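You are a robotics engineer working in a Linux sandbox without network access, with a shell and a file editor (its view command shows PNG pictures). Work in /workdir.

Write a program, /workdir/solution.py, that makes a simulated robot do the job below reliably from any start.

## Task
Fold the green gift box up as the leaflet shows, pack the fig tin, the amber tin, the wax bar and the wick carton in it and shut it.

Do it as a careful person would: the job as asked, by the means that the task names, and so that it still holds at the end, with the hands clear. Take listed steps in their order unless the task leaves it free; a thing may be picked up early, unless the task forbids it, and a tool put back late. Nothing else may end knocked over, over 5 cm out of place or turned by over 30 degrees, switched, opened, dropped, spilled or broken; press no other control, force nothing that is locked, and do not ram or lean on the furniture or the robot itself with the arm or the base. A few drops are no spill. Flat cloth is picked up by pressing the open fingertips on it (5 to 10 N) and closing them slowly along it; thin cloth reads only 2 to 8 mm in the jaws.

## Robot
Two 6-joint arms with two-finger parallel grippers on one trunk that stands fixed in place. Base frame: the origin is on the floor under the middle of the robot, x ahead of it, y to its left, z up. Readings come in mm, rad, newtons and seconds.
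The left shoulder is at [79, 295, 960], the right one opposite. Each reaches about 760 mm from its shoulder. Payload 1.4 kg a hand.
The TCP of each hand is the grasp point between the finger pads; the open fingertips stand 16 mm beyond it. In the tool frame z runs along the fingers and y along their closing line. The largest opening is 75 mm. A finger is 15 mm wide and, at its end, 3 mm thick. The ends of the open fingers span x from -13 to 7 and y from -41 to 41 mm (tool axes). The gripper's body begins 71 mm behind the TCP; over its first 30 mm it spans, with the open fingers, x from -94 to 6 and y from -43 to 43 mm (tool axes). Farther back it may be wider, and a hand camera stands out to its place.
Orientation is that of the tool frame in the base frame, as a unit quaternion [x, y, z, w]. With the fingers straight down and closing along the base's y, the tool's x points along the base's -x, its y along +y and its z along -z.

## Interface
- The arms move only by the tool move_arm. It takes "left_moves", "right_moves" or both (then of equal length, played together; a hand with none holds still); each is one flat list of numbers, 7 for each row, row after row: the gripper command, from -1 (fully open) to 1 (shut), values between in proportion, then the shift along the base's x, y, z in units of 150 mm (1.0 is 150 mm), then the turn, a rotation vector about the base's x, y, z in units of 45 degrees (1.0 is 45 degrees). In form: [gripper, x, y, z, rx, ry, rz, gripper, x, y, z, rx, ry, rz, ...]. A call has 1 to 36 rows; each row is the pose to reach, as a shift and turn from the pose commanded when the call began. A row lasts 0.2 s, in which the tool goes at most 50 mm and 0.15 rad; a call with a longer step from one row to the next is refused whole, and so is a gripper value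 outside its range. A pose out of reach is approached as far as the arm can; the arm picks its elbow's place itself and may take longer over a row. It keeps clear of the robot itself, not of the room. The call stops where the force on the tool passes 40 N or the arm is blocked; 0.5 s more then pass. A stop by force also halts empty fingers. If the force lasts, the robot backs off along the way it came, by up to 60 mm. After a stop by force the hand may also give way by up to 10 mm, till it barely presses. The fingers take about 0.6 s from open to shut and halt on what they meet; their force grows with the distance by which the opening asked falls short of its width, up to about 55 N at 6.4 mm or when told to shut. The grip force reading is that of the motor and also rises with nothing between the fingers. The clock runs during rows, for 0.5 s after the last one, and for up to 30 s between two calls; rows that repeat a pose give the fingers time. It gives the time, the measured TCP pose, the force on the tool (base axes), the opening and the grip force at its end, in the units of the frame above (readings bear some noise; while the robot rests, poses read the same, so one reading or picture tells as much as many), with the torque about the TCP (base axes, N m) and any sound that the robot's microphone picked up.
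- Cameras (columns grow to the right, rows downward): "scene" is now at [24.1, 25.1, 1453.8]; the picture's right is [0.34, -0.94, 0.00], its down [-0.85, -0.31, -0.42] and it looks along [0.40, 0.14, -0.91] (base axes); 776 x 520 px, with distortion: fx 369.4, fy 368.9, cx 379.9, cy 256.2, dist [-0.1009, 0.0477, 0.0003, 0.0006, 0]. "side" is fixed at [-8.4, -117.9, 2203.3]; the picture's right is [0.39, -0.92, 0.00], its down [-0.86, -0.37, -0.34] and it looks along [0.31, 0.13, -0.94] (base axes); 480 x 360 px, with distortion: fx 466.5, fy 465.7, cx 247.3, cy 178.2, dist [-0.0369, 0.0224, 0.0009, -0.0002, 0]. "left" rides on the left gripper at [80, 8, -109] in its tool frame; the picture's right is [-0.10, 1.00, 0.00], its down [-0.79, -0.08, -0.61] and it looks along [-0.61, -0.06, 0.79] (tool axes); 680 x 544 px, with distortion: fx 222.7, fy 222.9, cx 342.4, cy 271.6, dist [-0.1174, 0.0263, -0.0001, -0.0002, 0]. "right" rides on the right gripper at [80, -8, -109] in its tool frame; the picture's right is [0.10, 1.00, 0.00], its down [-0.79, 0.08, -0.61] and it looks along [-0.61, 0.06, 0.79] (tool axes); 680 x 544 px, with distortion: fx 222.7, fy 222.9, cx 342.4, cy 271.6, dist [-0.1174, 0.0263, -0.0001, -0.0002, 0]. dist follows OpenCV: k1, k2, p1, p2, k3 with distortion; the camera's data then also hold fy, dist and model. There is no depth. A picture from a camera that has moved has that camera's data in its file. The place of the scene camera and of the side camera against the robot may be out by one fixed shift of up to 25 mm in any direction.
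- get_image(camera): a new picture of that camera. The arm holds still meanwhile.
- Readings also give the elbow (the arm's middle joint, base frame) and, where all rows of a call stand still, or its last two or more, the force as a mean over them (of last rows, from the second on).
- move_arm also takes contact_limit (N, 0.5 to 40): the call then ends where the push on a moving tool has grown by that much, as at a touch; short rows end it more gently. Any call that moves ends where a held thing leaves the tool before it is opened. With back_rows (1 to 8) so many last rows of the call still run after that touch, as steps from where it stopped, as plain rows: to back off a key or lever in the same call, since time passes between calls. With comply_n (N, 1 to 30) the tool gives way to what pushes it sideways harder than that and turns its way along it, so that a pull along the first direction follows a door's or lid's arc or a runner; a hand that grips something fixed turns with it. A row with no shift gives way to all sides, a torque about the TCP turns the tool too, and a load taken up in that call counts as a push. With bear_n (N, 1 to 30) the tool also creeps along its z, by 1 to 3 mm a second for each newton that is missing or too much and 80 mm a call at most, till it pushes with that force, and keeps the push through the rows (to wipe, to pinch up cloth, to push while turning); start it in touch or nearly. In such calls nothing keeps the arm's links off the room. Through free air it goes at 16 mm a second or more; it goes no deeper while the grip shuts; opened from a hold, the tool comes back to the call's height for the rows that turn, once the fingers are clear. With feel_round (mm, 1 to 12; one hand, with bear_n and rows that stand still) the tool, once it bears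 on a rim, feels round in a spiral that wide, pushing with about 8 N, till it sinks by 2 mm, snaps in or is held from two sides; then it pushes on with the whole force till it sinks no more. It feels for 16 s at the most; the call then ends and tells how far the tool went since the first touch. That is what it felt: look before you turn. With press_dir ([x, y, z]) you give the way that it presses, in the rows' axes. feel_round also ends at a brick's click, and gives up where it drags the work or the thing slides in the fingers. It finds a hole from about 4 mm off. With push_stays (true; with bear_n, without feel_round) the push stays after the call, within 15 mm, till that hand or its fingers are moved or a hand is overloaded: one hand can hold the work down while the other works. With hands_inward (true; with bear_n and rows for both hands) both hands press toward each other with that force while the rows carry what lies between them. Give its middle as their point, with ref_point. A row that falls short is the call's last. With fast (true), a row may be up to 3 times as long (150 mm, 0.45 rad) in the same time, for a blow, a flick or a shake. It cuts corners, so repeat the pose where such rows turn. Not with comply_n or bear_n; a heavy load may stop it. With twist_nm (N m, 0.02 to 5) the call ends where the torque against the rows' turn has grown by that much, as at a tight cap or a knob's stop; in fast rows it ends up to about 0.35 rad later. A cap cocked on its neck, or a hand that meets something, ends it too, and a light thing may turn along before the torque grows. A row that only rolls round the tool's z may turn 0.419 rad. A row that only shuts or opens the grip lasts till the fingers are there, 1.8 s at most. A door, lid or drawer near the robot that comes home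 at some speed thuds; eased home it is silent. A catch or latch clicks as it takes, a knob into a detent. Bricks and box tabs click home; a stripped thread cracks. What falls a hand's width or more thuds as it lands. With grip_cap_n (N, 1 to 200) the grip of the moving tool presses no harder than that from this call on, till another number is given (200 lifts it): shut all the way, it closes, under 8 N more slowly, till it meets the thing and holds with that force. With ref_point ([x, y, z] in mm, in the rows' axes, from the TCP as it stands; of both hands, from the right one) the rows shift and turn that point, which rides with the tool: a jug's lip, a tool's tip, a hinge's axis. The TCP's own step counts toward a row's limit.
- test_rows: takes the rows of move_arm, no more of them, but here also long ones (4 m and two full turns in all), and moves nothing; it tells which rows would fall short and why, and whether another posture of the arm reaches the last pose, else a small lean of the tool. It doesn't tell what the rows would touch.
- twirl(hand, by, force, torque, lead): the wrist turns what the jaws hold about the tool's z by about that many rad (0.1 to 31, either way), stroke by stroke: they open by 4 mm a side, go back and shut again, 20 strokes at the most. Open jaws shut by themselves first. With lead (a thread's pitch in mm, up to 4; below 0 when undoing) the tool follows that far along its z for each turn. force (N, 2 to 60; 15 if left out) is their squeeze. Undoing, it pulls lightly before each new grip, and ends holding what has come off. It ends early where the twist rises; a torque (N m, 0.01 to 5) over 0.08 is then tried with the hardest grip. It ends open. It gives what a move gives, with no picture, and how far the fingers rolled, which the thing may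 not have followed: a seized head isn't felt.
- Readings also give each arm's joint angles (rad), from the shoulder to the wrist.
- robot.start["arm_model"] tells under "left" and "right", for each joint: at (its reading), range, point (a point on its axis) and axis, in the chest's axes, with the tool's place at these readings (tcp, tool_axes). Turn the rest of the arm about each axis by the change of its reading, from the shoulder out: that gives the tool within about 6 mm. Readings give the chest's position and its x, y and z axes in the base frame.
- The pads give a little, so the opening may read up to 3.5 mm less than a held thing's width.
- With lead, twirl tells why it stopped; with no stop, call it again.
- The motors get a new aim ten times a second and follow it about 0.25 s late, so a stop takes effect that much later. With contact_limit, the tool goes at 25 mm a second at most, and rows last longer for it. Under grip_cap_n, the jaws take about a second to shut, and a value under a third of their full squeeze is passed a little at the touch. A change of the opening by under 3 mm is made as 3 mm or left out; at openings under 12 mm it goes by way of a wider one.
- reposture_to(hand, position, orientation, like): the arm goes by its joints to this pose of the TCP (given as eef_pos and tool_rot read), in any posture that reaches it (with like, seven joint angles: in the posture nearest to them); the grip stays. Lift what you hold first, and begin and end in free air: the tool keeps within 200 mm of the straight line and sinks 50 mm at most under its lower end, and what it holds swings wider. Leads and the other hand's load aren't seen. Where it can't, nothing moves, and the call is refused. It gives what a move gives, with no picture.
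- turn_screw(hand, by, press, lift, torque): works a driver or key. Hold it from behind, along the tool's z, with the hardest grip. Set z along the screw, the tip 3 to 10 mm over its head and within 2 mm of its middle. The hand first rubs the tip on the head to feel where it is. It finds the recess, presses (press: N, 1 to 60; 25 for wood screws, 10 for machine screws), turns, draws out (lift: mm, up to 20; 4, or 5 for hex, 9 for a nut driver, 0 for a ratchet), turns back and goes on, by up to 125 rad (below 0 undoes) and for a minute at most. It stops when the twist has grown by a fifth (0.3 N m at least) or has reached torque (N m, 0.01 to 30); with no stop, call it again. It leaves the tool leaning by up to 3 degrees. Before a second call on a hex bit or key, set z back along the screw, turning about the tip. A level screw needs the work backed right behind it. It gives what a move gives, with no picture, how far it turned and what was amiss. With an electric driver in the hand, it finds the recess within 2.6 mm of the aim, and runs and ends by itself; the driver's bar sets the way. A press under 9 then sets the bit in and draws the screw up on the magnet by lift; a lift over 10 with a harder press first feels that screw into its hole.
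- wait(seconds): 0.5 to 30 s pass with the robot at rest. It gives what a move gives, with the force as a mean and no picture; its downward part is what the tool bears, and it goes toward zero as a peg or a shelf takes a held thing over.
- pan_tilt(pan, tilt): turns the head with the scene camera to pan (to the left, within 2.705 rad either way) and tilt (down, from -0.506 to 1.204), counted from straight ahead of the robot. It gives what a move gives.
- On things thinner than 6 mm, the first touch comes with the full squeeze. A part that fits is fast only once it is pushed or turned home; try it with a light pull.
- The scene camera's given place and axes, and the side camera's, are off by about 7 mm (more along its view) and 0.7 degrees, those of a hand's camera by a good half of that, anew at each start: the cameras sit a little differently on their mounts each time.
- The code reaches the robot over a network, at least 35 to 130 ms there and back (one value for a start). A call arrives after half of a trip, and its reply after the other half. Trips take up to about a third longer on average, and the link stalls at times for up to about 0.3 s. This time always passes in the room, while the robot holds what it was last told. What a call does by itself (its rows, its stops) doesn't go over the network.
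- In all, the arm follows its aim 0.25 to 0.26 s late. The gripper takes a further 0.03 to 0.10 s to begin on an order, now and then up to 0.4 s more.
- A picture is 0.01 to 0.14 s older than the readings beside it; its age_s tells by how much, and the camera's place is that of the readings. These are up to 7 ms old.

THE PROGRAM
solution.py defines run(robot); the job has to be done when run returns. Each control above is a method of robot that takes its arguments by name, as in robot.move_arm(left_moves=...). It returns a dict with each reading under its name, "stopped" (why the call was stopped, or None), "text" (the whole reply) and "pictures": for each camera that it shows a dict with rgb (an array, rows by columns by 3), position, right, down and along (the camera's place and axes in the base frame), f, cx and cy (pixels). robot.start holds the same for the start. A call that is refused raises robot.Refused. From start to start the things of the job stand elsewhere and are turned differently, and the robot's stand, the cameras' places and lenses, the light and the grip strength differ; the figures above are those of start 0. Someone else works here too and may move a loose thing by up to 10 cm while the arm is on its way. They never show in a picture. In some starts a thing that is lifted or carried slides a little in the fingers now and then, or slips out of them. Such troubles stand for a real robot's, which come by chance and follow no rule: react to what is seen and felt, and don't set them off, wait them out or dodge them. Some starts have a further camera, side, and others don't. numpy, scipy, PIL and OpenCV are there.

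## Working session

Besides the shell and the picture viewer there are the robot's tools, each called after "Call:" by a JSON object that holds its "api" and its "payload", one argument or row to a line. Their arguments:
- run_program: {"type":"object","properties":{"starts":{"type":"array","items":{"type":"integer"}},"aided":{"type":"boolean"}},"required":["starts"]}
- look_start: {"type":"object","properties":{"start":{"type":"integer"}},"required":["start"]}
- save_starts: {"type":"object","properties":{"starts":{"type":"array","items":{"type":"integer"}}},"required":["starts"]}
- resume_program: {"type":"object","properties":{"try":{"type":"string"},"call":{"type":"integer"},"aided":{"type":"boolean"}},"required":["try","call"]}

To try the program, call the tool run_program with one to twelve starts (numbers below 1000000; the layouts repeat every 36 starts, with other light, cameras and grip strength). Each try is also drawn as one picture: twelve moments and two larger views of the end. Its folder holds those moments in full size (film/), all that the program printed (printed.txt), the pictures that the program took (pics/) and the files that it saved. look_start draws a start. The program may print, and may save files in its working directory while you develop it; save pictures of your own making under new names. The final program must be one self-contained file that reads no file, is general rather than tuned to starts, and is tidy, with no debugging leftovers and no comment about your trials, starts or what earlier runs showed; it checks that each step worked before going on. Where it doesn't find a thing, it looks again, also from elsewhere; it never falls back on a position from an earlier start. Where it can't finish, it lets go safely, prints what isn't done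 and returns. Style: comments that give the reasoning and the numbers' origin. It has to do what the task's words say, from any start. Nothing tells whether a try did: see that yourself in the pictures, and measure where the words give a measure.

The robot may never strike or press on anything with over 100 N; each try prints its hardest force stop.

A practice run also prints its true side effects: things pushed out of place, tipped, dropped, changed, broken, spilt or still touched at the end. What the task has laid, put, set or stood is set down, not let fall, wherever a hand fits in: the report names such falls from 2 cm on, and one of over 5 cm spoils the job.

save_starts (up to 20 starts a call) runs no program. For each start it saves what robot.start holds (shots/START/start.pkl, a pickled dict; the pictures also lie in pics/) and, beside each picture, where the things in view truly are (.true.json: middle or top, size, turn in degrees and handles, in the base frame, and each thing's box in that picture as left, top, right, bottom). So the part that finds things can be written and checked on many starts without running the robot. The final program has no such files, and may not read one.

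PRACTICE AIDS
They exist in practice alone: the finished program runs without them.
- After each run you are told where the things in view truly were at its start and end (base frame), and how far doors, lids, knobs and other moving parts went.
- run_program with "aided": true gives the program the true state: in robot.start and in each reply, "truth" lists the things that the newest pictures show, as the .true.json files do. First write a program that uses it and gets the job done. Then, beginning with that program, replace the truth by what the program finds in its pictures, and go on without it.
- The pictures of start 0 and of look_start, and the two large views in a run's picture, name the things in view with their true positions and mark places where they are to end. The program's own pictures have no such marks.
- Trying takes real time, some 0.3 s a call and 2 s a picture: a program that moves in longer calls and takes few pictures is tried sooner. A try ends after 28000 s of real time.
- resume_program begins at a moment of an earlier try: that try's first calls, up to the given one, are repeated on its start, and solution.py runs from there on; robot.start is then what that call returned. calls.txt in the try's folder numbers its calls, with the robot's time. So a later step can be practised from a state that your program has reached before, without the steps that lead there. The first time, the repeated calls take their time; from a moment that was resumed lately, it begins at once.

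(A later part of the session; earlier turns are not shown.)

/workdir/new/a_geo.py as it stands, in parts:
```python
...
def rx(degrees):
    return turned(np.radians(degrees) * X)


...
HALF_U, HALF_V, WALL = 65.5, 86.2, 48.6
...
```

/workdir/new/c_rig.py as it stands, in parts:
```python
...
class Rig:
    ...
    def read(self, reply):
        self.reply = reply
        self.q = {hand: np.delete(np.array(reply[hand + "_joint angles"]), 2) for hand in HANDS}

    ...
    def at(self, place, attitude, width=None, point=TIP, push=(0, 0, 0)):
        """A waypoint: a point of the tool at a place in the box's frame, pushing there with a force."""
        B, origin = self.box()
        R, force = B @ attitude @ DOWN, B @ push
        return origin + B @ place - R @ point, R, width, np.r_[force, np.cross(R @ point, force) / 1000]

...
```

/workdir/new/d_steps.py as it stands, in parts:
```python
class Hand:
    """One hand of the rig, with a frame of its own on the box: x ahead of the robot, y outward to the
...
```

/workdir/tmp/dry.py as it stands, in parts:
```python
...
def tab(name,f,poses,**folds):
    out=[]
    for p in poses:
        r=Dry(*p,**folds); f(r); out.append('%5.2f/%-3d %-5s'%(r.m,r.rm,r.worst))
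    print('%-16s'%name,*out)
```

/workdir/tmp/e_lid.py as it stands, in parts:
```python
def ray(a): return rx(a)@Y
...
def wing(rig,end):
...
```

```bash
cd /workdir; cat new/dev.py tmp/e_lib.py; echo ------; cat tmp/e_front.py; echo ------; cat tmp/e_lock.py; echo -----; cat tmp/e.py
```

```text
import pickle, glob
LOG=open('log.txt','w')
def log(*a): print(*a,file=LOG,flush=True)
np.set_printoptions(linewidth=200,formatter={'float':lambda x:'%.0f'%x})
def f1(v,n=1): return '['+' '.join('%.*f'%(n,x) for x in v)+']'
def short(n): return ''.join(w[0] for w in n.split())
LONG={short(n):n for n in FOLDS}; LONG.update(lf='flap',llw='left wing',rlw='right wing')
def draw(view,folds,sc=1):
    im=cv2.resize(np.clip(view.rgb*min(2.2,150/np.percentile(view.rgb,75)),0,255).astype(np.uint8),None,fx=sc,fy=sc,interpolation=cv2.INTER_CUBIC)
    for n,(Rn,tn) in frames(folds).items():
        poly=PANELS[n][3]; pts=np.vstack([np.linspace(a,b,8) for a,b in zip(poly,np.roll(poly,-1,0))])
        uv=np.clip((view.project(np.c_[pts,0*pts[:,0]]@Rn.T+tn)+.5)*sc-.5,-5000,5000)
        cv2.polylines(im,[(uv*16).astype(np.int32)],True,(255,0,255),1,cv2.LINE_AA,4)
    return im
class Tap:
    def __init__(s,robot): s.r=robot; s.start=robot.start; s.Refused=robot.Refused; s.truth={}; s.n=0; s.take(robot.start)
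    def take(s,r):
        t=r.get('truth') or []
        for t in t.get('things',[]) if isinstance(t,dict) else t: s.truth[t['name']]=t
    def __getattr__(s,k):
        def f(**kw):
            r=getattr(s.r,k)(**kw); s.n+=1; s.take(r)
            for l in r.get('text','').split('\n'):
                if re.search('click|sound|heard|thud|crack',l): log('    SOUND',s.n,l[:150],[k for k in r if 'sound' in k or 'hear' in k])
            if r.get('stopped'): log('    STOP',s.n,r['stopped'][11:70])
            return r
        return f
class DevRig(Rig):
    quiet=False; cheat=False
    def load(s,run,name):
        d=pickle.load(open(sorted(glob.glob(f'/workdir/runs/{run}*/state_{name}.pkl'))[0],'rb')); tr=s.robot.truth
        s.robot.n=d.pop('_n'); s.robot.truth=d.pop('_truth'); s.robot.truth.update(tr); s.__dict__.update(d)
    def save(s,name):
        d={k:v for k,v in s.__dict__.items() if k not in ('robot','reply','last','q')}; d['_n']=s.robot.n; d['_truth']=s.robot.truth
        pickle.dump(d,open(f'state_{name}.pkl','wb')); log('SAVED',name,'at call',s.robot.n)
    def tfolds(s):
        return {n[15:].replace('lid ','') :t['now'] for n,t in s.robot.truth.items() if n.startswith('green') and 'now' in t}
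    def angles(s):
        now={short(n):a for n,a in s.tfolds().items()}; old=s.__dict__.setdefault('told',{}); b=s.robot.truth.get('green gift box')
        out=['%s=%.0f'%(n,a) for n,a in sorted(now.items()) if abs(a-old.get(n,0))>1.4]; old.update({n:a for n,a in now.items() if abs(a-old.get(n,0))>1.4})
        if b:
            c=np.r_[b['centre'],wrap(b['yaw']+90),b['tilt']]
            if np.abs(c-old.get('box',0)).max()>1.1: out.append('BOX'+str(c)); old['box']=c
        return ' '.join(out)
    def tbox(s):
        b=s.robot.truth.get('green gift box')
        if not b: return ''
        B,o=s.box(); return 'box %s %.1f off %s %.1f%s'%(o[:2],np.degrees(s.x[35]),f1(o+.75*Z-b['centre']),wrap(np.degrees(s.x[35])-b['yaw']-90),' tilt %s'%b['tilt'] if b['tilt'] else '')
    def look(s,name,loose=None,view=None):
        if s.cheat: s.folds.update(s.tfolds())
        p0=s.where(name) if name in HANDS else 0
        fit=Rig.look(s,name,loose,view); v,f=s.last
        pickle.dump((name,v.R,v.t,s.folds,s.tfolds(),s.q,s.x,s.robot.truth.get('green gift box')),open('look_%03d.pkl'%s.robot.n,'wb'))
        tf=s.tfolds()
        log('   look',s.robot.n,name,'FAILED' if fit is None else '','%d/%d'%(f[5].sum(),len(f[5])) if f else '','moved '+f1(s.where(name)-p0) if name in HANDS else '',s.tbox(),
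            ' '.join('%s=%.0f~%.0f(%.0f)'%(short(n),f[2][n],f[3][n],tf.get(n,np.nan)) for n in loose or ()) if f else '')
        return fit
    def move(s,ways,note='',pt=TIP,**kw):
        B,o=s.box(); rows=s.sample(ways,kw.get('step',30),kw.get('turn',.11))
        for h in rows:
            m=min(leeway(h,*r[:2]) for r in rows[h])
            if m<0.04: log('LIMIT',h,round(m,2))
        try: Rig.move(s,ways,**kw)
        finally:
            r=s.reply
            extra=[l[:170].replace('hand out of reach, approached as far as the arm can','SHORT') for l in r['text'].split('\n') if not l.startswith(('t:','left_','right_','chest','head','left joints','right joints'))]
            for h in rows:
                p,R=rows[h][-1][:2]
                if not s.quiet or extra or note: log(s.robot.n,note,h[0],(p+R@pt-o)@B,'is',s.where(h,pt),'F',s.force(h),'w%.1f g%.0f'%(s.opening(h),r[h+'_grip_force']),extra or '',s.angles())
def start(robot,state=None):
    r=DevRig(Tap(robot))
    if state: r.load(*state)
    return r
def best_over(r,h,x,y,yaws,tilt):
    def sc(yaw):
        p,R=over(r,x,y,7,yaw,None,tilt)[:2]; return min(leeway(h,p,R)/.4,room(p,R)/30)
    return max(yaws,key=sc)
def tpark(r,h,*a):
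    for k in range(3):
        try: return tpark1(r,h,*a)
        except Blocked: Hand(r,h).grip(60); Hand(r,h).go(*Hand(r,h).rise(),grip_cap_n=200); r.picture(h)
def tpark1(r,h,name,x,y,tilt=20,yaw2=None):
    t=r.robot.truth[name]; H=Hand(r,h); c=np.array(t['centre'][:2])-[14,0]; w=t['size'][1]
    yaw=best_over(r,h,*c,range(-120,121,15) if 'tin' in name else [t['yaw'],t['yaw']+180],tilt)
    if yaw2 is None: yaw2=best_over(r,h,x,y,range(-90,91,15),tilt)
    o=lambda x,y,z,yaw,w=None:over(r,x,y,z,yaw,w,tilt)
    H.go(*H.rise(),o(*c,60,yaw,min(75,w+24))); H.go(o(*c,7,yaw),step=15); H.grip(0); H.go(o(*c,7,yaw),rest=5,grip_cap_n=12,note='grip')
    H.go(o(*c,70,yaw),o(x,y,70,yaw2)); H.go(o(x,y,6,yaw2),step=10); H.grip(w+20); H.go(o(x,y,6,yaw2),o(x,y,6,yaw2),o(x,y,70,yaw2),grip_cap_n=200)
------
def ray(a): return rx(a)@Y
def front(rig):
    hand,holder=Hand(rig,'left',90,(-60,HALF_U)),Hand(rig,'right')
    R=rx(-38); face=(1.5,-4.5,6); length=100.3
    def arc(angle, radius, point, normal=0, radial=0):
        return hand.at(radius*ray(angle), R, 0, point, rx(angle) @ (0, -radial, normal))
    def grasp(depth,angle,width=None,pitch=0,push=0):
        p=rx(angle)@(0,WALL-depth,0)+(25-240,HALF_V,0)
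        return holder.at(ry(pitch)@p+(240,0,0),ry(pitch)@rx(angle-90)@rz(180)@ry(-35),width,push=down(push))
    def at(phi,tilt,gap,d=28,force=4):
        p=CARD/2*Z+WALL*ray(91)+5.9*ray(90+min(phi,90))+d*ray(90+phi)+2*ray(phi)
        width=(gap-p[1])/ruler(tilt)[0]
        return hand.at(p,rx(-tilt),width,(1.5,-width/2,16),-force*ray(phi))
    a=rig.folds['right side']
    holder.go(*holder.rise(),grasp(-35,a,40)); holder.look(); holder.go(grasp(28,a),step=15); holder.grip(0); holder.go(grasp(28,a),rest=3)
    holder.go(grasp(28,94))
    hand.go(*hand.rise(), hand.at((0, length + 15, 75), R, 0), hand.at((0, length + 15, 25), R))
    hand.go(hand.at((0, length + 11, 7), R), step=15)
    hand.look()
    holder.go(grasp(28,94,pitch=6),step=10); rig.picture('left')
    hand.go(hand.at((0, length-12, 4), R), step=8)
    rig.move({'right':[grasp(28,94),grasp(28,94,push=12)],'left':[arc(22,92,face),arc(26,90,face,2,2)]},step=8)
    hand.go(*(arc(a, r, face, 2, 2) for a,r in ((30,75),(30,49))), step=8)
    hand.go(*(arc(a, 49, face, 4, 2) for a in (40,48,56)), step=8)
    hand.go(*(arc(a, 38, (1.5,-3,16), 4) for a in (65,75,85,91)), step=8,rest=3); hand.rig.picture('left'); rig.save('up')
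    hand.go(hand.at((0,4,60),rx(-45),0),at(0,45,25),at(20,45,22),at(40,45,18),step=10)
    hand.go(at(60,45,15),at(80,42,12),step=10); hand.rig.picture('left')
    hand.go(at(95,40,9),at(110,36,5),step=10); hand.rig.picture('left')
    hand.go(at(125,32,3),at(140,24,2),step=10); hand.rig.picture('left')
    hand.go(at(155,14,2,force=0),at(168,6,2,force=0),step=10); hand.rig.picture('left')
    hand.grip(0); hand.go(hand.at((0,-3,16),rx(-3),0),rest=4,grip_cap_n=25); hand.rig.picture('left')
    hand.grip(40); hand.go(hand.at((0,-3,16),rx(-3)),rest=3,grip_cap_n=200); hand.go(*hand.rise(90)); hand.rig.picture('left')
    hand.park(); holder.go(grasp(28,90)); holder.grip(40); holder.go(grasp(28,90),grasp(28,90),grasp(-35,90),step=15); holder.park()
------
def ray(a): return rx(a)@Y
def front(rig):
    hand,holder=Hand(rig,'left',90,(-60,HALF_U)),Hand(rig,'right')
    R=rx(-38); face=(1.5,-4.5,6); length=100.3
    def arc(angle, radius, point, normal=0, radial=0):
        return hand.at(radius*ray(angle), R, 0, point, rx(angle) @ (0, -radial, normal))
    def grasp(depth,angle,width=None,pitch=0,push=0):
        p=rx(angle)@(0,WALL-depth,0)+(25-240,HALF_V,0)
        return holder.at(ry(pitch)@p+(240,0,0),ry(pitch)@rx(angle-90)@rz(180)@ry(-35),width,push=down(push))
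    def at(phi,tilt,gap,d=28,force=4):
        p=CARD/2*Z+WALL*ray(91)+5.9*ray(90+min(phi,90))+d*ray(90+phi)+2*ray(phi)
        width=(gap-p[1])/ruler(tilt)[0]
        return hand.at(p,rx(-tilt),width,(1.5,-width/2,16),-force*ray(phi))
    def tell():
        t=rig.tfolds(); a,b,c=t['front wall'],t['wall top'],t['inner wall']; R,o=frames(t)['inner wall']
        log('      ',a,b,c,'tab',f1(R@(-169,0,0)+o))
    hand.go(at(152,8,2,38,0),step=10); tell()
    hand.go(hand.at((0,-9,4),rx(0),22),rest=3); tell()
    hand.go(hand.at((0,-6,4),rx(0),15),rest=3); tell()
    hand.go(hand.at((0,-3,4),rx(0),8.5),rest=5); tell()
    hand.go(hand.at((0,-3,10),rx(2),4),rest=3); tell()
    hand.go(hand.at((0,-3,10),rx(2),8.5),rest=4); tell()
    y=hand.where()[1]; log('wall at',y)
    hand.go(hand.at((0,y,12),rx(0),12),rest=3); tell()
    hand.go(hand.at((0,y,12),rx(0),30),hand.at((0,y,70),rx(0),30),hand.at((80,y,70),rz(20),10),hand.at((115,y,70),rz(60),0)); tell(); rig.save('caught')
    hand.look()
    hand.go(hand.at((115,-4,50),rz(60),0),step=8,rest=3); tell()
    for f in (8,16,24,30):
        hand.go(hand.at((115,-4,50),rz(60),0,push=down(f)),rest=3); tell()
    hand.go(hand.at((115,-4,50),rz(60)),hand.at((115,-4,90),rz(60))); tell(); rig.picture('left')
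    hand.park(); holder.go(grasp(28,90)); holder.grip(40); holder.go(grasp(28,90),grasp(28,90),grasp(-35,90),step=15); holder.park()
def run(robot):
    r=start(robot,('043','half')); r.cheat=True; r.quiet=False
    front(r); r.unsure(3,2); r.look('scene'); r.save('front'); log(r.tfolds())
-----
def ray(a): return rx(a)@Y
def clamp(rig):
    hand=Hand(rig,'left',90,(0,HALF_U)); R=rx(0)
    hand.go(*hand.rise(),hand.at((0,-3,80),R,40)); hand.look()
    hand.go(hand.at((0,-3,22),R),step=15); hand.grip(0); hand.go(hand.at((0,-3,22),R),rest=3)
    return hand
def back(rig,holder):
    hand=Hand(rig,'right',90,(0,HALF_U)); R=rx(-42); face=(1.5,-4.5,6); length=211.8
    def arc(angle, radius, point, normal=0, radial=0, R=R):
        return hand.at(radius*ray(angle), R, 0, point, rx(angle) @ (0, -radial, normal))
    def pitch(a,push=0): return holder.at(rx(-a)@(0,-3,22),rx(-a),push=down(push))
    hand.go(*hand.rise(), hand.at((0, length + 20, 75), R, 0), hand.at((0, length + 15, 12), R))
    hand.look()
    holder.go(pitch(8),rest=3); rig.picture('right')
    hand.go(hand.at((0, length-14, 5), R), step=8)
    holder.go(pitch(0),pitch(0,6))
    hand.go(*(arc(a,r,face) for a,r in ((8,210),(16,211),(24,212),(32,212),(40,212),(48,212))),step=15)
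    hand.go(*(arc(a,r,(1.5,-3,16),1) for a,r in ((56,202),(64,202),(72,202),(80,202),(88,202),(93,202))),step=15,rest=3)
    hand.go(*(arc(a,r,TIP) for a,r in ((80,202),(70,202),(60,202),(45,205),(42,245))),step=20)
def wing(rig,end):
    hand=Hand(rig,'right',90,(0,HALF_U)); name=('right','left')[end>0]+' wing'
    def place(p): 
        bw=rig.folds['back wall']; e=bw+rig.folds['lid']
        return WALL*ray(bw)+rx(e)@(np.array(p)+(end*82.1,0,0)),rx(e)
    def pinch(s,roll,a,width=None):
        p,L=place(ry(-end*s)@(end*20,a,0))
        return hand.at(p,L@ry(-end*roll)@rx(-90)@rz(90-90*end),width)
    def wrap_(b,h,a,behind=3,width=None):
        p,L=place((end*(b+(4.5 if end>0 else 14)),a,(h-behind)/2))
        return hand.at(p,L@rz(20*(end<0))@rx(-90),h+behind if width is None else width)
    r0=30 if end>0 else 60
    loose={'back wall':6,'lid':3,name:3}
    hand.go(pinch(0,r0,190,50)); hand.look(loose)
    hand.go(pinch(10,r0,135,50)); hand.look({'back wall':2,'lid':2})
    hand.go(pinch(10,r0,90),step=15); hand.grip(0); hand.go(pinch(r0,r0,90),rest=3)
    hand.go(*(pinch(s,s,90) for s in (65,85,105,120)),rest=3); rig.picture('right')
    hand.go(*(pinch(s,s,90) for s in (100,80,65))); hand.grip(35); hand.go(pinch(65,65,90),pinch(65,65,90),pinch(65,65,138))
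    hand.go(wrap_(35,26,138,12),wrap_(30,26,135,12)); hand.look({'back wall':3,'lid':3,name:8})
    hand.go(wrap_(30,26,86,12),step=15)
    hand.go(*(wrap_(28*ruler(s)[0],28*ruler(s)[1]+1,86) for s in (65,80,95,110,125)),step=8); rig.picture('right')
    hand.go(*(wrap_(28*ruler(s)[0],28*ruler(s)[1]+1,86) for s in (140,155)),step=8)
    hand.grip(0); hand.go(wrap_(-26,3,86,2,0),rest=4); rig.picture('right')
    hand.go(*(wrap_(28*ruler(s)[0],28*ruler(s)[1]+6,86,8) for s in (155,125,95)),wrap_(15,34,86,10),wrap_(15,34,135,10),hand.at(262*ray(50),rx(-40)),step=15)
def run(robot):
    r=start(robot,('050','front')); r.cheat=False; r.quiet=False; r.folds.update(r.tfolds())
    h=clamp(r); r.x[30]+=27; h.go(h.at((0,-3,22),rx(0)),step=10,rest=3); r.unsure(3,2); r.look('scene')
    back(r,h); r.folds['back wall']=50; r.look('right',{'back wall':6,'lid':3}); r.save('back')
    wing(r,1); r.save('wing1'); wing(r,-1); r.save('wings'); r.picture('scene'); log(r.tfolds())
```

View /workdir/start0/pics/000_scene.png

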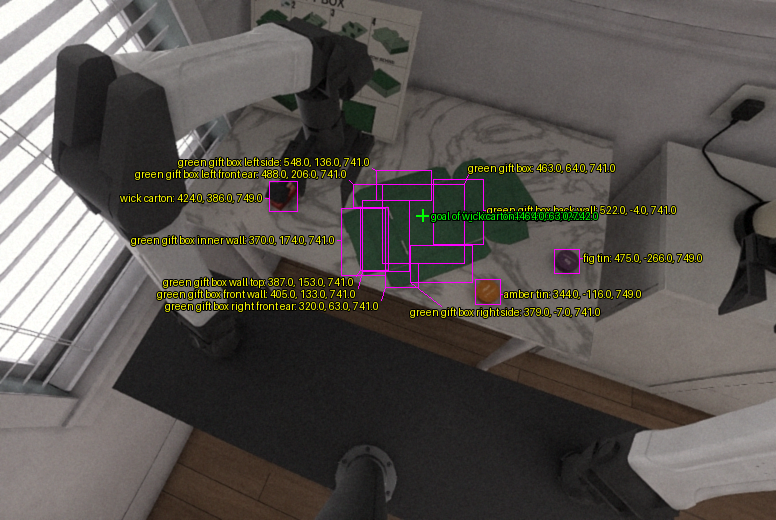

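```bash
cd /workdir; ./L 052 220; ls runs | tail -30 | tr '\n' ' '; cat tmp/m.py; cat tmp/dry.py; cat tmp/lib.py; ls runs/052*/ runs/052*/pics
```

```text
215  l [-62 0 80] is [-62 -3 79] F [-4 -6 1] w39.7 g0  
   look 216 left  234/292 moved [-0.4 1.0 0.7] box [378 27] -90.9 off [-13.8 2.6 -1.0] 0.1 
217  l [-62 -0 22] is [-61 -1 20] F [1 0 1] w39.7 g0  
218  l [-62 -0 22] is [-60 -1 20] F [-0 1 2] w7.2 g58  
219  l [-62 -0 22] is [-63 -1 20] F [-3 -5 1] w7.2 g58  BOX[419 24 742 -91 0]
   look 220 scene  340/434  box [405 27] -91.2 off [-14.3 3.2 -2.0] -0.2 
221  r [292 -0 12] is [293 -3 13] F [1 -0 2] w0.0 g43  
   look 222 right  208/325 moved [-3.3 2.5 0.7] box [404 25] -91.1 off [-15.2 0.6 -2.1] -0.1 
223  l [-66 0 22] is [-67 1 21] F [2 4 -1] w7.0 g58  BOX[418 26 750 -91 7]
225  r [263 -0 5] is [264 -1 5] F [1 1 -0] w0.0 g43  
226  l [-63 0 22] is [-66 -1 19] F [-3 -1 6] w7.0 g58  l=3 BOX[418 28 741 -91 0]
227  r [204 -0 147] is [207 -2 142] F [2 0 -2] w0.0 g43  f=3 l=14
228  r [57 0 200] is [56 -3 197] F [2 -5 -1] w0.0 g44  bw=83 l=11
229  r [248 -0 164] is [248 -3 159] F [-3 -4 -1] w0.0 g43  bw=32 f=1 l=0
   look 230 right  110/375 moved [0.1 -0.4 0.4] box [404 25] -91.2 off [-13.8 -3.1 -1.0] -0.2 bw=47~2(32) l=0~3(0)
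SAVED back at call 230
231  r [228 102 175] is [227 100 173] F [-1 -6 -1] w50.0 g0  
   look 232 right  110/318 moved [1.2 0.4 0.9] box [404 25] -91.1 off [-14.1 -2.8 -0.9] -0.1 bw=47~2(32) l=-3~2(0) lw=1~3(1)
233  r [193 102 132] is [191 99 124] F [0 4 1] w50.0 g0  
   look 234 right FAILED 8/174 moved [0.0 0.0 0.0] box [404 25] -91.1 off [-14.1 -2.8 -0.9] -0.1 bw=48~1(32) l=-2~1(0)
235  r [161 102 101] is [159 102 102] F [0 2 2] w50.0 g0  
236  r [156 99 105] is [154 98 101] F [0 5 -1] w0.0 g44  
237  r [151 72 111] is [152 71 106] F [-1 4 -1] w0.0 g45  
239  r [151 91 111] is [154 89 109] F [-0 -9 -1] w0.0 g45  
240  r [185 91 145] is [186 90 136] F [-0 -0 -2] w35.0 g0  
241  r [191 117 134] is [190 112 123] F [-1 1 -1] w38.0 g0  
   look 242 right  98/217 moved [0.6 -0.5 -0.6] box [404 25] -91.1 off [-14.0 -2.6 -0.9] -0.1 bw=48~2(32) l=-3~2(0) lw=1~8(1)
243  r [153 117 102] is [153 114 98] F [1 1 1] w38.0 g0  
244  r [151 71 105] is [150 68 99] F [1 8 -1] w26.0 g0  
246  r [155 61 101] is [155 59 95] F [1 4 -1] w16.1 g0  
247  r [158 61 98] is [159 59 92] F [-0 2 0] w0.0 g43  
249  r [234 -0 201] is [235 -1 198] F [0 4 0] w45.0 g0  
SAVED wing1 at call 249
LIMIT right -0.04
250  r [232 -102 171] is [232 -104 170] F [0 2 1] w50.9 g0  
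   look 251 right  103/403 moved [-0.9 -1.2 0.8] box [405 26] -91.1 off [-13.3 -2.4 -0.9] -0.1 bw=47~2(32) l=-5~3(0) rw=0~3(0)
252  r [195 -102 130] is [194 -101 127] F [1 1 1] w50.9 g0  
   look 253 right  90/188 moved [0.3 -0.6 -0.5] box [405 26] -91.2 off [-13.3 -2.3 -1.0] -0.2 bw=47~2(32) l=-5~2(0)
254  r [162 -102 99] is [162 -102 95] F [1 0 1] w50.9 g0  
255  r [153 -92 110] is [152 -93 106] F [1 -2 -1] w0.0 g44  
256  r [153 -72 110] is [153 -74 106] F [-0 -4 -0] w0.0 g45  
258  r [152 -91 110] is [152 -91 110] F [0 3 -1] w0.0 g44  
259  r [187 -91 143] is [188 -92 141] F [-1 -0 -2] w35.0 g0  
260  r [193 -126 133] is [191 -129 129] F [1 -3 -1] w38.0 g0  
   look 261 right  229/425 moved [1.5 1.0 0.7] box [405 27] -91.2 off [-12.7 -1.4 -1.2] -0.2 bw=47~3(32) l=-5~3(-0) rw=0~8(0)
262  r [157 -126 99] is [156 -129 97] F [0 0 2] w38.0 g0  
263  r [154 -80 102] is [156 -81 99] F [-1 -1 -1] w26.0 g0  
265  r [158 -71 98] is [158 -72 95] F [-1 -3 0] w16.1 g0  
266  r [161 -70 94] is [161 -67 93] F [-1 -1 2] w0.0 g42  
268  r [234 -0 201] is [232 -2 200] F [-2 -5 -1] w44.8 g0  
SAVED wings at call 268
{'right side': 91.5, 'right front ear': 89.6, 'left side': 89.3, 'left front ear': 89.6, 'right back ear': 90.6, 'front wall': 90.0, 'left back ear': 90.3, 'wall top': 90.7, 'inner wall': 89.9, 'back wall': 31.8, 'left w
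023_start13 024_start13 025_start13 026_start13 027_start13 028_start13 029_start13 030_start13 031_start13 032_start13 033_start13 034_start13 035_start13 036_start13 037_start13 038_start13 039_start13 040_start13 041_start13 042_start13 043_start13 044_start13 045_start13 046_start13 047_start13 048_start13 049_start13 050_start13 051_start13 052_start13 import sys,cv2,numpy as np,glob
# usage: m.py run cols scale names...   (hand pictures are turned upright)
run=sorted(glob.glob(f'/workdir/runs/{sys.argv[1]}*'))[-1]; cols=int(sys.argv[2]); sc=float(sys.argv[3]); names=sys.argv[4:]
fs=sorted(glob.glob(run+'/pics/*.png'))
if names and names[0].startswith('last'): fs=fs[-int(names[0][4:]):]
elif names: fs=[f for n in names for f in fs if n in f.split('/')[-1]]
else: fs=[f for f in fs if '/000_' not in f]
ims=[]
for f in fs:
    im=cv2.imread(f)
    if 'left' in f or 'right' in f: im=im[::-1,::-1]
    elif 'scene' in f: im=im[:,48:728]
    im=np.clip(im*min(2.0,150/np.percentile(im,75)),0,255).astype(np.uint8)
    im=cv2.resize(im,(int(680*sc),int(544*sc)),interpolation=cv2.INTER_AREA if sc<1 else cv2.INTER_CUBIC)
    cv2.putText(im,f.split('/')[-1][:-4],(4,18),0,0.6,(0,255,255),2); ims.append(im)
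while len(ims)%cols: ims.append(ims[0]*0)
cv2.imwrite('/workdir/tmp/a.png',np.vstack([np.hstack(ims[i:i+cols]) for i in range(0,len(ims),cols)]))
exec(open("/workdir/tmp/lib.py").read())
class Dry(Rig):
    """No robot: tells the least joint leeway and room of all rows."""
    def __init__(s,x,y,yaw,**folds):
        s.x=np.zeros(36); s.P=np.eye(36); s.x[BOX]=x,y,0,0,0,np.radians(yaw); s.folds={**dict.fromkeys(FOLDS,13.),**{k.replace('_',' '):v for k,v in folds.items()}}
        s.aim={h:(np.array([360,SIDE[h]*230,870.]),rx(-20*SIDE[h])@DOWN,75,np.zeros(6)) for h in HANDS}; s.clear()
    def clear(s): s.m=9; s.rm=999; s.worst=None; s.k=0
    def pose(s,h,x=None): return s.aim[h][:2]
    def look(s,*a,**k): return True
    def picture(s,*a): pass
    def save(s,*a): pass
    def move(s,ways,step=30,turn=.11,**k):
        s.k+=1
        for h,rows in s.sample(ways,40,.3).items():
            for p,R,*_ in rows:
                m=leeway(h,p,R)
                if m<s.m:
                    q=inverse(h,p,R); s.m=m; s.worst='%d%s%s'%(s.k,h[0],'x' if q is None else np.minimum(q-JOINT_LOW,JOINT_HIGH-q).argmin()+1)
                s.rm=min(s.rm,room(p,R))
            if rows: s.aim[h]=rows[-1]
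def tab(name,f,poses,**folds):
    out=[]
    for p in poses:
        r=Dry(*p,**folds); f(r); out.append('%5.2f/%-3d %-5s'%(r.m,r.rm,r.worst))
    print('%-16s'%name,*out)
import os,sys,json,glob,pickle; sys.path.insert(0,'/workdir/tmp'); os.chdir('/workdir/tmp')
for _f in ['a_geo','b_vis','c_rig']+sorted(os.path.basename(f)[:-3] for f in glob.glob('/workdir/new/d_*.py'))+['dev']: exec(open(f'/workdir/new/{_f}.py').read())
os.chdir('/workdir'); LOG=sys.stdout
from geo import load,truth,loadpic
def rundir(n): return sorted(glob.glob(f'/workdir/runs/{n}*'))[-1]
def looks(n):
    d=rundir(n); pics=[f for f in sorted(glob.glob(d+'/pics/*.png')) if '/000_' not in f]
    for f,p in zip(sorted(glob.glob(d+'/look_*.pkl')),pics):
        L=pickle.load(open(f,'rb')); assert L[0] in p,(f,p)
        v=View(loadpic(p)); v.given=v.R,v.t; v.R,v.t=L[1:3]
        yield (int(f[-7:-4]),v)+L
runs/052_start13/:
calls.txt
film
film.png
log.txt
look_216.pkl
look_220.pkl
look_222.pkl
look_230.pkl
look_232.pkl
look_234.pkl
look_242.pkl
look_251.pkl
look_253.pkl
look_261.pkl
pics
printed.txt
solution.py
state_back.pkl
state_wing1.pkl
state_wings.pkl

runs/052_start13/pics:
263_scene.json
263_scene.png
265_left.json
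265_left.png
269_scene.json
269_scene.png
271_right.json
271_right.png
273_right.json
273_right.png
279_right.json
279_right.png
281_right.json
281_right.png
283_right.json
283_right.png
288_right.json
288_right.png
292_right.json
292_right.png
295_right.json
295_right.png
298_right.json
298_right.png
301_right.json
301_right.png
303_right.json
303_right.png
308_right.json
308_right.png
312_right.json
312_right.png
315_right.json
315_right.png
318_right.json
318_right.png
320_scene.json
320_scene.png
```

```bash
cd /workdir; cat > tmp/t1.py <<'E'
exec(open("/workdir/tmp/dry.py").read())
src=open('tmp/e_lid.py').read()
exec(src)
for e in (33,45):
  for cx in (385,405,425):
    poses=[(cx,cy,yaw) for cy,yaw in ((25,-90),(75,-90),(125,-90),(50,-75),(100,-75),(50,-105),(100,-105))]
    for end in (1,-1):
        def f(r):
            h=Hand(r,'right',90,(0,HALF_U)); r.aim['right']=h.at(262*ray(50),rx(-40),0); wing(r,end)
        tab('%d %d %+d'%(e,cx,end),f,poses,back_wall=e,lid=0)
E
python3 tmp/t1.py
```

```text
33 385 +1         0.07/70  5r6    0.30/70  5r6    0.50/70  5r6   -9.00/70  1rx   -9.00/70  1rx    0.54/70  1r5    0.57/70  1r5  
33 385 -1        -0.62/-24 1r6   -0.23/-24 1r6    0.12/-24 8r3   -0.79/30  1r6   -0.57/30  1r6   -0.23/-39 9r3   -0.18/-30 8r3  
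33 405 +1         0.00/70  1r4    0.25/70  1r4    0.47/70  1r4   -9.00/70  1rx   -9.00/70  1rx    0.54/70  1r5    0.57/70  1r5  
33 405 -1        -0.58/-11 1r6   -0.22/-11 1r6    0.19/-11 1r6   -0.77/50  1r6   -0.57/50  1r6   -0.17/-28 8r3   -0.13/-27 8r3  
33 425 +1        -9.00/70  1rx    0.12/70  1r4    0.36/70  1r4   -9.00/70  1rx   -9.00/70  1rx    0.54/70  1r5    0.57/70  1r5  
33 425 -1        -0.54/-2  1r6   -0.20/-2  1r6    0.18/-2  1r6   -9.00/61  13rx  -9.00/61  13rx  -0.11/-24 8r3   -0.07/-24 8r3  
45 385 +1         0.18/110 1r4    0.32/110 1r4    0.44/110 1r4   -9.00/110 1rx   -9.00/110 1rx    0.69/77  5r6    0.81/99  1r5  
45 385 -1        -0.11/-1  1r6    0.24/10  1r6    0.32/10  9r3   -0.43/30  1r6   -0.19/30  1r6    0.06/-5  9r3    0.17/1   8r3  
45 405 +1         0.08/110 1r4    0.23/110 1r4    0.34/110 1r4   -9.00/110 1rx   -9.00/110 1rx    0.67/97  5r6    0.80/110 1r5  
45 405 -1        -0.10/10  1r6    0.21/10  1r6    0.39/10  8r3   -0.42/46  1r6   -0.21/46  1r6    0.11/6   9r3    0.21/6   8r3  
45 425 +1        -9.00/110 1rx   -9.00/110 8rx   -9.00/110 8rx   -9.00/110 1rx   -9.00/110 1rx    0.65/110 5r6    0.79/110 1r4  
45 425 -1        -0.10/10  1r6    0.19/10  1r6    0.45/10  1r6   -9.00/61  13rx  -9.00/61  13rx   0.16/10  9r3    0.25/10  8r3  
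```

```bash
cd /workdir; ls runs | tr '\n' ' '; echo; cat shots/13/*.true.json shots/13/pics/*scene*.true.json 2>/dev/null | python3 -c "
import sys,json
s=sys.stdin.read()
print(s[:3000])"; ls shots/13 shots/13/pics
```

```text
003_start3 004_start13 005_start13 006_start13 007_start13 008_start13 009_start13 010_start13 011_start13 012_start13 013_start13 014_start13 015_start13 016_start13 017_start13 018_start13 019_start13 020_start13 021_start13 022_start13 023_start13 024_start13 025_start13 026_start13 027_start13 028_start13 029_start13 030_start13 031_start13 032_start13 033_start13 034_start13 035_start13 036_start13 037_start13 038_start13 039_start13 040_start13 041_start13 042_start13 043_start13 044_start13 045_start13 046_start13 047_start13 048_start13 049_start13 050_start13 051_start13 052_start13 
{"time_s": 0.0, "things": [{"name": "green gift box", "centre": [398.0, -27.0, 741.0], "size": [172.0, 131.0, 2.0], "yaw": -88.0, "tilt": 0, "foot_top_z": [740.0, 742.0], "box": [353, 213, 439, 270]}, {"name": "fig tin", "centre": [269.0, -210.0, 749.0], "size": [49.0, 49.0, 19.0], "yaw": -6.0, "tilt": 0, "foot_top_z": [740.0, 759.0], "box": [475, 289, 502, 316]}, {"name": "green gift box inside", "top": [400.0, -27.0, 742.0], "size": [146.0, 96.0], "yaw": -88.0}, {"name": "amber tin", "centre": [400.0, -235.0, 749.0], "size": [49.0, 49.0, 19.0], "yaw": 120.0, "tilt": 0, "foot_top_z": [740.0, 759.0], "box": [483, 230, 509, 254]}, {"name": "wax bar", "centre": [327.0, 194.0, 749.0], "size": [70.0, 36.0, 18.0], "yaw": -88.0, "tilt": 0, "foot_top_z": [740.0, 758.0], "box": [266, 256, 304, 276]}, {"name": "wick carton", "centre": [246.0, 240.0, 749.0], "size": [88.0, 30.0, 18.0], "yaw": -96.0, "tilt": 0, "foot_top_z": [740.0, 758.0], "box": [231, 291, 280, 316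]}, {"name": "green gift box right side", "centre": [403.0, -138.0, 741.0], "moves": "turns", "axis": [-1.0, -0.04, 0.0], "pivot": [402.0, -113.0, 741.0], "now": -0.0, "shut_open": [90.0, 0.0], "box": [435, 215, 462, 269]}, {"name": "green gift box right front ear", "centre": [311.0, -141.0, 741.0], "handles": [[288.0, -138.0, 741.0]], "moves": "turns", "axis": [-0.04, 1.0, 0.0], "pivot": [340.0, -141.0, 741.0], "now": -0.0, "shut_open": [90.0, 0.0], "box": [440, 268, 463, 298]}, {"name": "green gift box left side", "centre": [394.0, 83.0, 741.0], "moves": "turns", "axis": [1.0, 0.04, 0.0], "pivot": [395.0, 59.0, 741.0], "now": -0.0, "shut_open": [90.0, 0.0], "box": [330, 214, 356, 268]}, {"name": "green gift box left front ear", "centre": [302.0, 80.0, 741.0], "handles": [[280.0, 69.0, 741.0]], "moves": "turns", "axis": [-0.04, 1.0, 0.0], "pivot": [331.0, 82.0, 741.0], "now": -0.0, "shut_open": [90.0, 0.0], "box": [329, 267, 352, 297]}, {"name": "green gift box right back ear", "centre": [492.0, -134.0, 741.0], "handles": [[512.0, -129.0, 741.0]], "moves": "turns", "axis": [0.04, -1.0, 0.0], "pivot": [465.0, -136.0, 741.0], "now": 0.0, "shut_open": [90.0, 0.0], "box": [435, 194, 457, 216]}, {"name": "green gift box front wall", "centre": [308.0, -31.0, 741.0], "moves": "turns", "axis": [-0.04, 1.0, 0.0], "pivot": [333.0, -30.0, 741.0], "now": -0.0, "shut_open": [90.0, 0.0], "box": [351, 269, 441, 293]}, {"name": "green gift box left back ear", "centre": [483.0, 87.0, 741.0], "handles": [[504.0, 78.0, 741.0]], "moves": "turns", "axis": [0.04, -1.0, 0.0], "pivot": [457.0, 86.0, 741.0], "now": 0.0, "shut_open": [90.0, 0.0], "box": [334, 193, 356, 215]}, {"name": "green gift box wall top", "centre": [281.0, -32.0, 741.0], "moves": "turns", "axis": [-0.04, 1.0, 0.0], "pivot":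 [284.0, -32.0, 741.0], "now": -0.0, "shut_open": [90.0, 0.0], "box": [354, 292, 439, 295]}, {"name": "green gift box inner wall", "centre": [254.0, -33.0, 741.0], "handles": [[239.0, -33.0, 741.0]], "moves": "turns", "axis": [-
shots/13:
pics
start.pkl

shots/13/pics:
000_left.json
000_left.png
000_left.true.json
000_right.json
000_right.png
000_right.true.json
000_scene.json
000_scene.png
000_scene.true.json
000_side.json
000_side.png
000_side.true.json
```

```bash
cd /workdir; sed -n '/^def begin/,$p' runs/026*/solution.py; cat tmp/lay.py; python3 tmp/lay.py | head -40
```

```text
def begin(r):
    for h in HANDS:
        v=View(r.robot.start['pictures'][h]); p,R=r.reading(h); r.mount[h]=fit_mount(v,R.T@v.R,(v.t-p)@R)[:2]
    b=r.robot.truth['green gift box']; r.x[BOX]=[*b['centre'][:2],0,0,0,np.radians(b['yaw']+90)]
    r.unsure(15,2); r.P[32,32]=9
    for h in HANDS: r.jump(h,r.at((0,SIDE[h]*230,150),np.eye(3)))
    for h in HANDS:
        H=Hand(r,h)
        for p,R in [((0,100,130),lean(0,0)),((-100,80,60),lean(-70,25,-100)),((60,100,70),lean(-90,30,30)),((-20,40,50),lean(90,15))]:
            H.go(H.at(p,R),step=35); r.look(h)
        H.park()
    r.look('scene')
def run(robot):
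    r=start(robot); r.quiet=True; r.cheat=True; L,R=Hand(r,'left'),Hand(r,'right')
    begin(r); r.save('begin'); r.quiet=False
    pry(R); R.park(); pry(L); r.unsure(2,1)
    hold(L,0,5); sweep_side(R); R.park(); L.park(); r.unsure(2,1)
    hold(R,0,5); sweep_side(L); L.park(); r.save('sides')
    hold(R,45,35,rx(-12)); sweep_ear(L,-1); L.park(); hold(R,-20,40,rx(-12)); sweep_ear(L,1); L.park(); R.park(); r.unsure(2,1); r.look('scene')
    hold(L,45,35,rx(-12)); sweep_ear(R,-1); R.park(); hold(L,-20,40,rx(-12)); sweep_ear(R,1); R.park(); L.park(); r.unsure(2,1)
    r.look('scene',{n:8 for n in FOLDS if 'side' in n or 'ear' in n}); r.save('ears')
import sys; sys.path.insert(0,'/workdir/tmp')
from geo import *
ims=[]
for i in [int(a) for a in sys.argv[1:]]:
    s=load(i); p=s['pictures']['side' if 'side' in s['pictures'] else 'scene']
    im=ortho(p,(950,650,740),(0,-1,0),(-1,0,0),433,300,3)[...,::-1]
    im=np.clip(im*min(2.2,170/np.percentile(im,75)),0,255).astype(np.uint8).copy()
    for x in range(100,1000,100):
        for y in range(-600,700,100): cv2.circle(im,(int((650-y)/3),int((950-x)/3)),2 if y==0 or x==400 else 1,(0,0,255),-1)
    cv2.putText(im,str(i),(4,18),0,0.6,(0,255,255),2); ims.append(im)
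cv2.imwrite('/workdir/tmp/a.png',np.vstack([np.hstack(ims[i:i+3]) for i in range(0,len(ims),3)]))Traceback (most recent call last):
  File "/workdir/tmp/lay.py", line 11, in <module>
    cv2.imwrite('/workdir/tmp/a.png',np.vstack([np.hstack(ims[i:i+3]) for i in range(0,len(ims),3)]))
                                     ~~~~~~~~~^^^^^^^^^^^^^^^^^^^^^^^^^^^^^^^^^^^^^^^^^^^^^^^^^^^^^^
    return _nx.concatenate(arrs, 0, dtype=dtype, casting=casting)
           ~~~~~~~~~~~~~~~^^^^^^^^^^^^^^^^^^^^^^^^^^^^^^^^^^^^^^^
ValueError: need at least one array to concatenate
```

```bash
cd /workdir; for r in 032 033 034; do echo "--- $r"; awk '/^def start\(/{f=1} f' runs/${r}*/solution.py | sed -n '5,$p' | grep -v -e '^def best_over' -e '^def tpark' | tail -22; done; ./L 032 150 | tail -40
```

```text
--- 032
    if yaw2 is None: yaw2=best_over(r,h,x,y,range(-90,91,15),tilt)
    o=lambda x,y,z,yaw,w=None:over(r,x,y,z,yaw,w,tilt)
    H.go(*H.rise(),o(*c,60,yaw,min(75,w+24))); H.go(o(*c,7,yaw),step=15); H.grip(0); H.go(o(*c,7,yaw),rest=5,grip_cap_n=12,note='grip')
    H.go(o(*c,70,yaw),o(x,y,70,yaw2)); H.go(o(x,y,6,yaw2),step=10); H.grip(w+20); H.go(o(x,y,6,yaw2),o(x,y,6,yaw2),o(x,y,70,yaw2),grip_cap_n=200)
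def run(robot):
    r=start(robot,('026','begin')); r.cheat=True; L,R=Hand(r,'left'),Hand(r,'right'); r.quiet=True
    r.picture('scene')
    tpark(r,'left','wick carton',280,450); tpark(r,'left','wax bar',330,380); tpark(r,'right','amber tin',630,-250,30); tpark(r,'right','fig tin',570,-310,25)
    L.park(); R.park(); r.save('parked'); r.quiet=False
    drag(R,(0,0),np.eye(3),385,0,-30); R.look(); drag(R,(0,0),rz(30),385,0,0); R.look(); R.park(); r.look('scene'); r.save('w0'); r.quiet=True
    for h in HANDS:
        H,O=Hand(r,h,0,(0,HALF_V)),Hand(r,OTHER[h])
        pry(H,48.9); H.park(); r.unsure(2,1); hold(O,0,15); sweep(H,h+' side',48.9,160); H.park(); O.park(); r.unsure(2,1); log(r.angles())
    r.save('sides')
    for h in HANDS:
        H,O=Hand(r,h),Hand(r,OTHER[h])
        hold(O,92,10,15,10); sweep_ear(H,-1); H.park(); hold(O,-85,10,15); sweep_ear(H,1); H.park(); O.park(); r.unsure(2,1); r.look('scene'); log(r.angles())
    r.save('ears'); r.quiet=False
    for h in HANDS:
        H,O=Hand(r,h,0,(188,82.1)),Hand(r,OTHER[h])
        pry(H,40.6,35); H.park(); r.unsure(2,1); hold(O,175,15,20,25); sweep(H,h+' wing',40.6,176,20); H.park(); O.park(); r.unsure(2,1); log(r.angles())
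    r.look('scene'); r.save('wings')
--- 033
        try: return tpark1(r,h,*a)
        except Blocked: Hand(r,h).grip(60); Hand(r,h).go(*Hand(r,h).rise(),grip_cap_n=200); r.picture(h)
    t=r.robot.truth[name]; H=Hand(r,h); c=np.array(t['centre'][:2])-[14,0]; w=t['size'][1]
    yaw=best_over(r,h,*c,range(-120,121,15) if 'tin' in name else [t['yaw'],t['yaw']+180],tilt)
    if yaw2 is None: yaw2=best_over(r,h,x,y,range(-90,91,15),tilt)
    o=lambda x,y,z,yaw,w=None:over(r,x,y,z,yaw,w,tilt)
    H.go(*H.rise(),o(*c,60,yaw,min(75,w+24))); H.go(o(*c,7,yaw),step=15); H.grip(0); H.go(o(*c,7,yaw),rest=5,grip_cap_n=12,note='grip')
    H.go(o(*c,70,yaw),o(x,y,70,yaw2)); H.go(o(x,y,6,yaw2),step=10); H.grip(w+20); H.go(o(x,y,6,yaw2),o(x,y,6,yaw2),o(x,y,70,yaw2),grip_cap_n=200)
def run(robot):
    r=start(robot,('032','sides')); r.cheat=True; L,R=Hand(r,'left'),Hand(r,'right'); r.quiet=True
    r.picture('scene')
    tpark(r,'left','wick carton',270,450,10); L.park(); r.look('scene')
    haul(r,385,0,0); r.look('scene')
    for h in HANDS:
        H,O=Hand(r,h),Hand(r,OTHER[h])
        hold(O,92,10,15,10); sweep_ear(H,-1); H.park(); hold(O,-85,10,15); sweep_ear(H,1); H.park(); O.park(); r.unsure(2,1); r.look('scene'); log(r.angles())
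    r.save('ears'); r.quiet=False
    for h in HANDS:
        H,O=Hand(r,h,0,(188,82.1)),Hand(r,OTHER[h])
        pry(H,40.6,35); H.park(); r.unsure(2,1); hold(O,175,15,20,25); sweep(H,h+' wing',40.6,176,20); H.park(); O.park(); r.unsure(2,1); log(r.angles())
    r.look('scene'); r.save('wings'); r.quiet=True
    haul(r,385,30,-90); r.look('scene'); r.save('w1')
--- 034
    hand.look({'inner wall': 8})
    hand.go(hand.at((0, length + 7, 1), R), hand.at((0, length-8, 1), R), hand.at((0, length-8, 1), R, push=(0, -3, 0)), step=5)
    hand.go(*(arc(a, r, face, 2, 2) for a,r in ((10,98),(18,96),(26,92))), step=8)
    hand.go(*(arc(a, r, face, 2, 2) for a,r in ((30,75),(30,49))), step=8); hand.rig.picture('left')
    hand.go(*(arc(a, 49, face, 4, 2) for a in (40,48,56)), step=8)
    hand.go(*(arc(a, 38, (1.5,-3,16), 4) for a in (65,75,85,91)), step=8,rest=3); hand.rig.picture('left')
def roll_over(hand):
    def at(phi,tilt,width=None,d=25):
        p=CARD/2*Z+WALL*Z+5.9*ray(90+phi/2)+d*ray(90+phi)+2*ray(phi)
        if width is None: width=(1-p[1])/ruler(tilt)[0]
        return hand.at(p,rx(-tilt),width,(1.5,-width/2,16),-3*ray(phi))
    hand.go(hand.at((0,3,60),rx(-45),0),at(0,50,0,18),at(20,50,8,20),at(40,50,24,22),step=10); hand.rig.picture('left')
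    hand.go(at(60,50),at(75,47),at(90,42),step=10); hand.rig.picture('left')
    hand.go(at(105,38,None,28),at(120,33,None,30),at(135,26,None,30),step=10); hand.rig.picture('left')
    hand.go(at(150,16,None,30),at(165,5,None,30),step=10)
    hand.grip(0); hand.go(hand.at((0,-3,16),rx(0),0),rest=4,grip_cap_n=25); hand.rig.picture('left')
    hand.grip(40); hand.go(hand.at((0,-3,16),rx(0)),rest=3,grip_cap_n=200); hand.go(*hand.rise(90)); hand.rig.picture('left')
def run(robot):
    r=start(robot,('033','ears')); r.cheat=True; r.quiet=True
    haul(r,385,30,-90); r.look('scene'); r.save('w1'); r.quiet=False
    L,R=Hand(r,'left',90,(0,HALF_U)),Hand(r,'right',90)
    pry(L,100.3); r.unsure(2,1); hold(R,0,25); r.save('pried'); front_up(L); r.save('up'); roll_over(L); L.park(); R.park(); r.look('scene'); r.save('front')
25 grip l [-140 273 7] is [-144 275 3] F [-1 -0 1] w29.3 g15  BOX[398 -27 741 2 0]
LIMIT left -1.08
26  l [-83 481 70] is [-135 299 69] F [-2 -1 -0] w29.3 g15 ['left SHORT: row 8 (row 8: joint 6 at its end (1 is at the shoulder); short by 12.0 mm and
31 grip l [-132 298 7] is [-134 297 7] F [0 1 1] w29.3 g12  
LIMIT left -1.04
32  l [-83 481 70] is [-131 297 68] F [4 -1 -2] w29.3 g11 ['left SHORT: row 4 (row 4: joint 6 at its end (1 is at the shoulder); short by 12.0 mm and 
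LIMIT left 0.04
LIMIT left 0.04
36  l [-128 296 7] is [-128 296 15] F [0 -1 3] w54.1 g0 ['left SHORT: row 4 (row 4: joint 6 at its end (1 is at the shoulder); short by 8.0 mm and 0.0
41 grip l [-61 223 7] is [-67 223 3] F [-1 0 1] w35.5 g14  
47 grip r [-6 -208 7] is [-8 -208 5] F [-1 -0 1] w48.3 g15  
53 grip r [-136 -178 7] is [-139 -176 5] F [1 0 1] w48.3 g14  
SAVED parked at call 58
59  r [0 0 12] is [-2 1 12] F [0 0 1] w75.0 g0  
60  r [0 0 0] is [-2 1 -0] F [-1 -2 12] w74.9 g0  
61  r [0 -0 0] is [-12 -25 4] F [2 -0 15] w74.5 g0  
62  r [-12 -25 75] is [-14 -22 72] F [-0 0 -3] w75.0 g0  
   look 63 right FAILED 8/367 moved [0.0 0.0 0.0] box [385 0] -30.0 off [-13.0 27.0 -1.7] -32.0 
64  r [0 0 12] is [-3 -1 12] F [-1 1 1] w75.0 g0  
65  r [0 0 0] is [-1 -2 -0] F [-0 -0 14] w74.9 g0  
66  r [0 -0 0] is [9 -9 0] F [-2 -6 12] w74.9 g0  
67  r [9 -9 75] is [10 -9 74] F [3 2 -2] w75.0 g0  
   look 68 right  197/347 moved [0.2 23.7 -0.6] box [385 -24] 2.5 off [-13.4 2.6 -1.8] 0.5 
69  r [-35 -199 117] is [-35 -201 113] F [0 1 -0] w75.0 g0  
   look 70 scene  310/313  box [384 -25] 2.5 off [-13.8 2.4 -1.7] 0.5 
SAVED w0 at call 70
   look 73 left  131/289 moved [-0.2 1.8 0.2] box [384 -25] 2.5 off [-13.7 1.6 -1.8] 0.5 
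   look 82 left  125/257 moved [4.4 1.5 -0.3] box [382 -27] 2.8 off [-15.9 1.1 -1.5] 0.8 ls=13~1(12)
lbe=-8 lfe=-8 ls=80
   look 91 right  134/305 moved [-1.8 0.8 0.7] box [384 -27] 2.8 off [-13.9 0.8 -1.6] 0.8 
   look 100 right  152/282 moved [5.0 -0.6 1.0] box [382 -26] 2.2 off [-16.2 0.7 -1.5] 0.2 rs=15~1(16)
rbe=-6 rfe=-6 rs=79
SAVED sides at call 106
```

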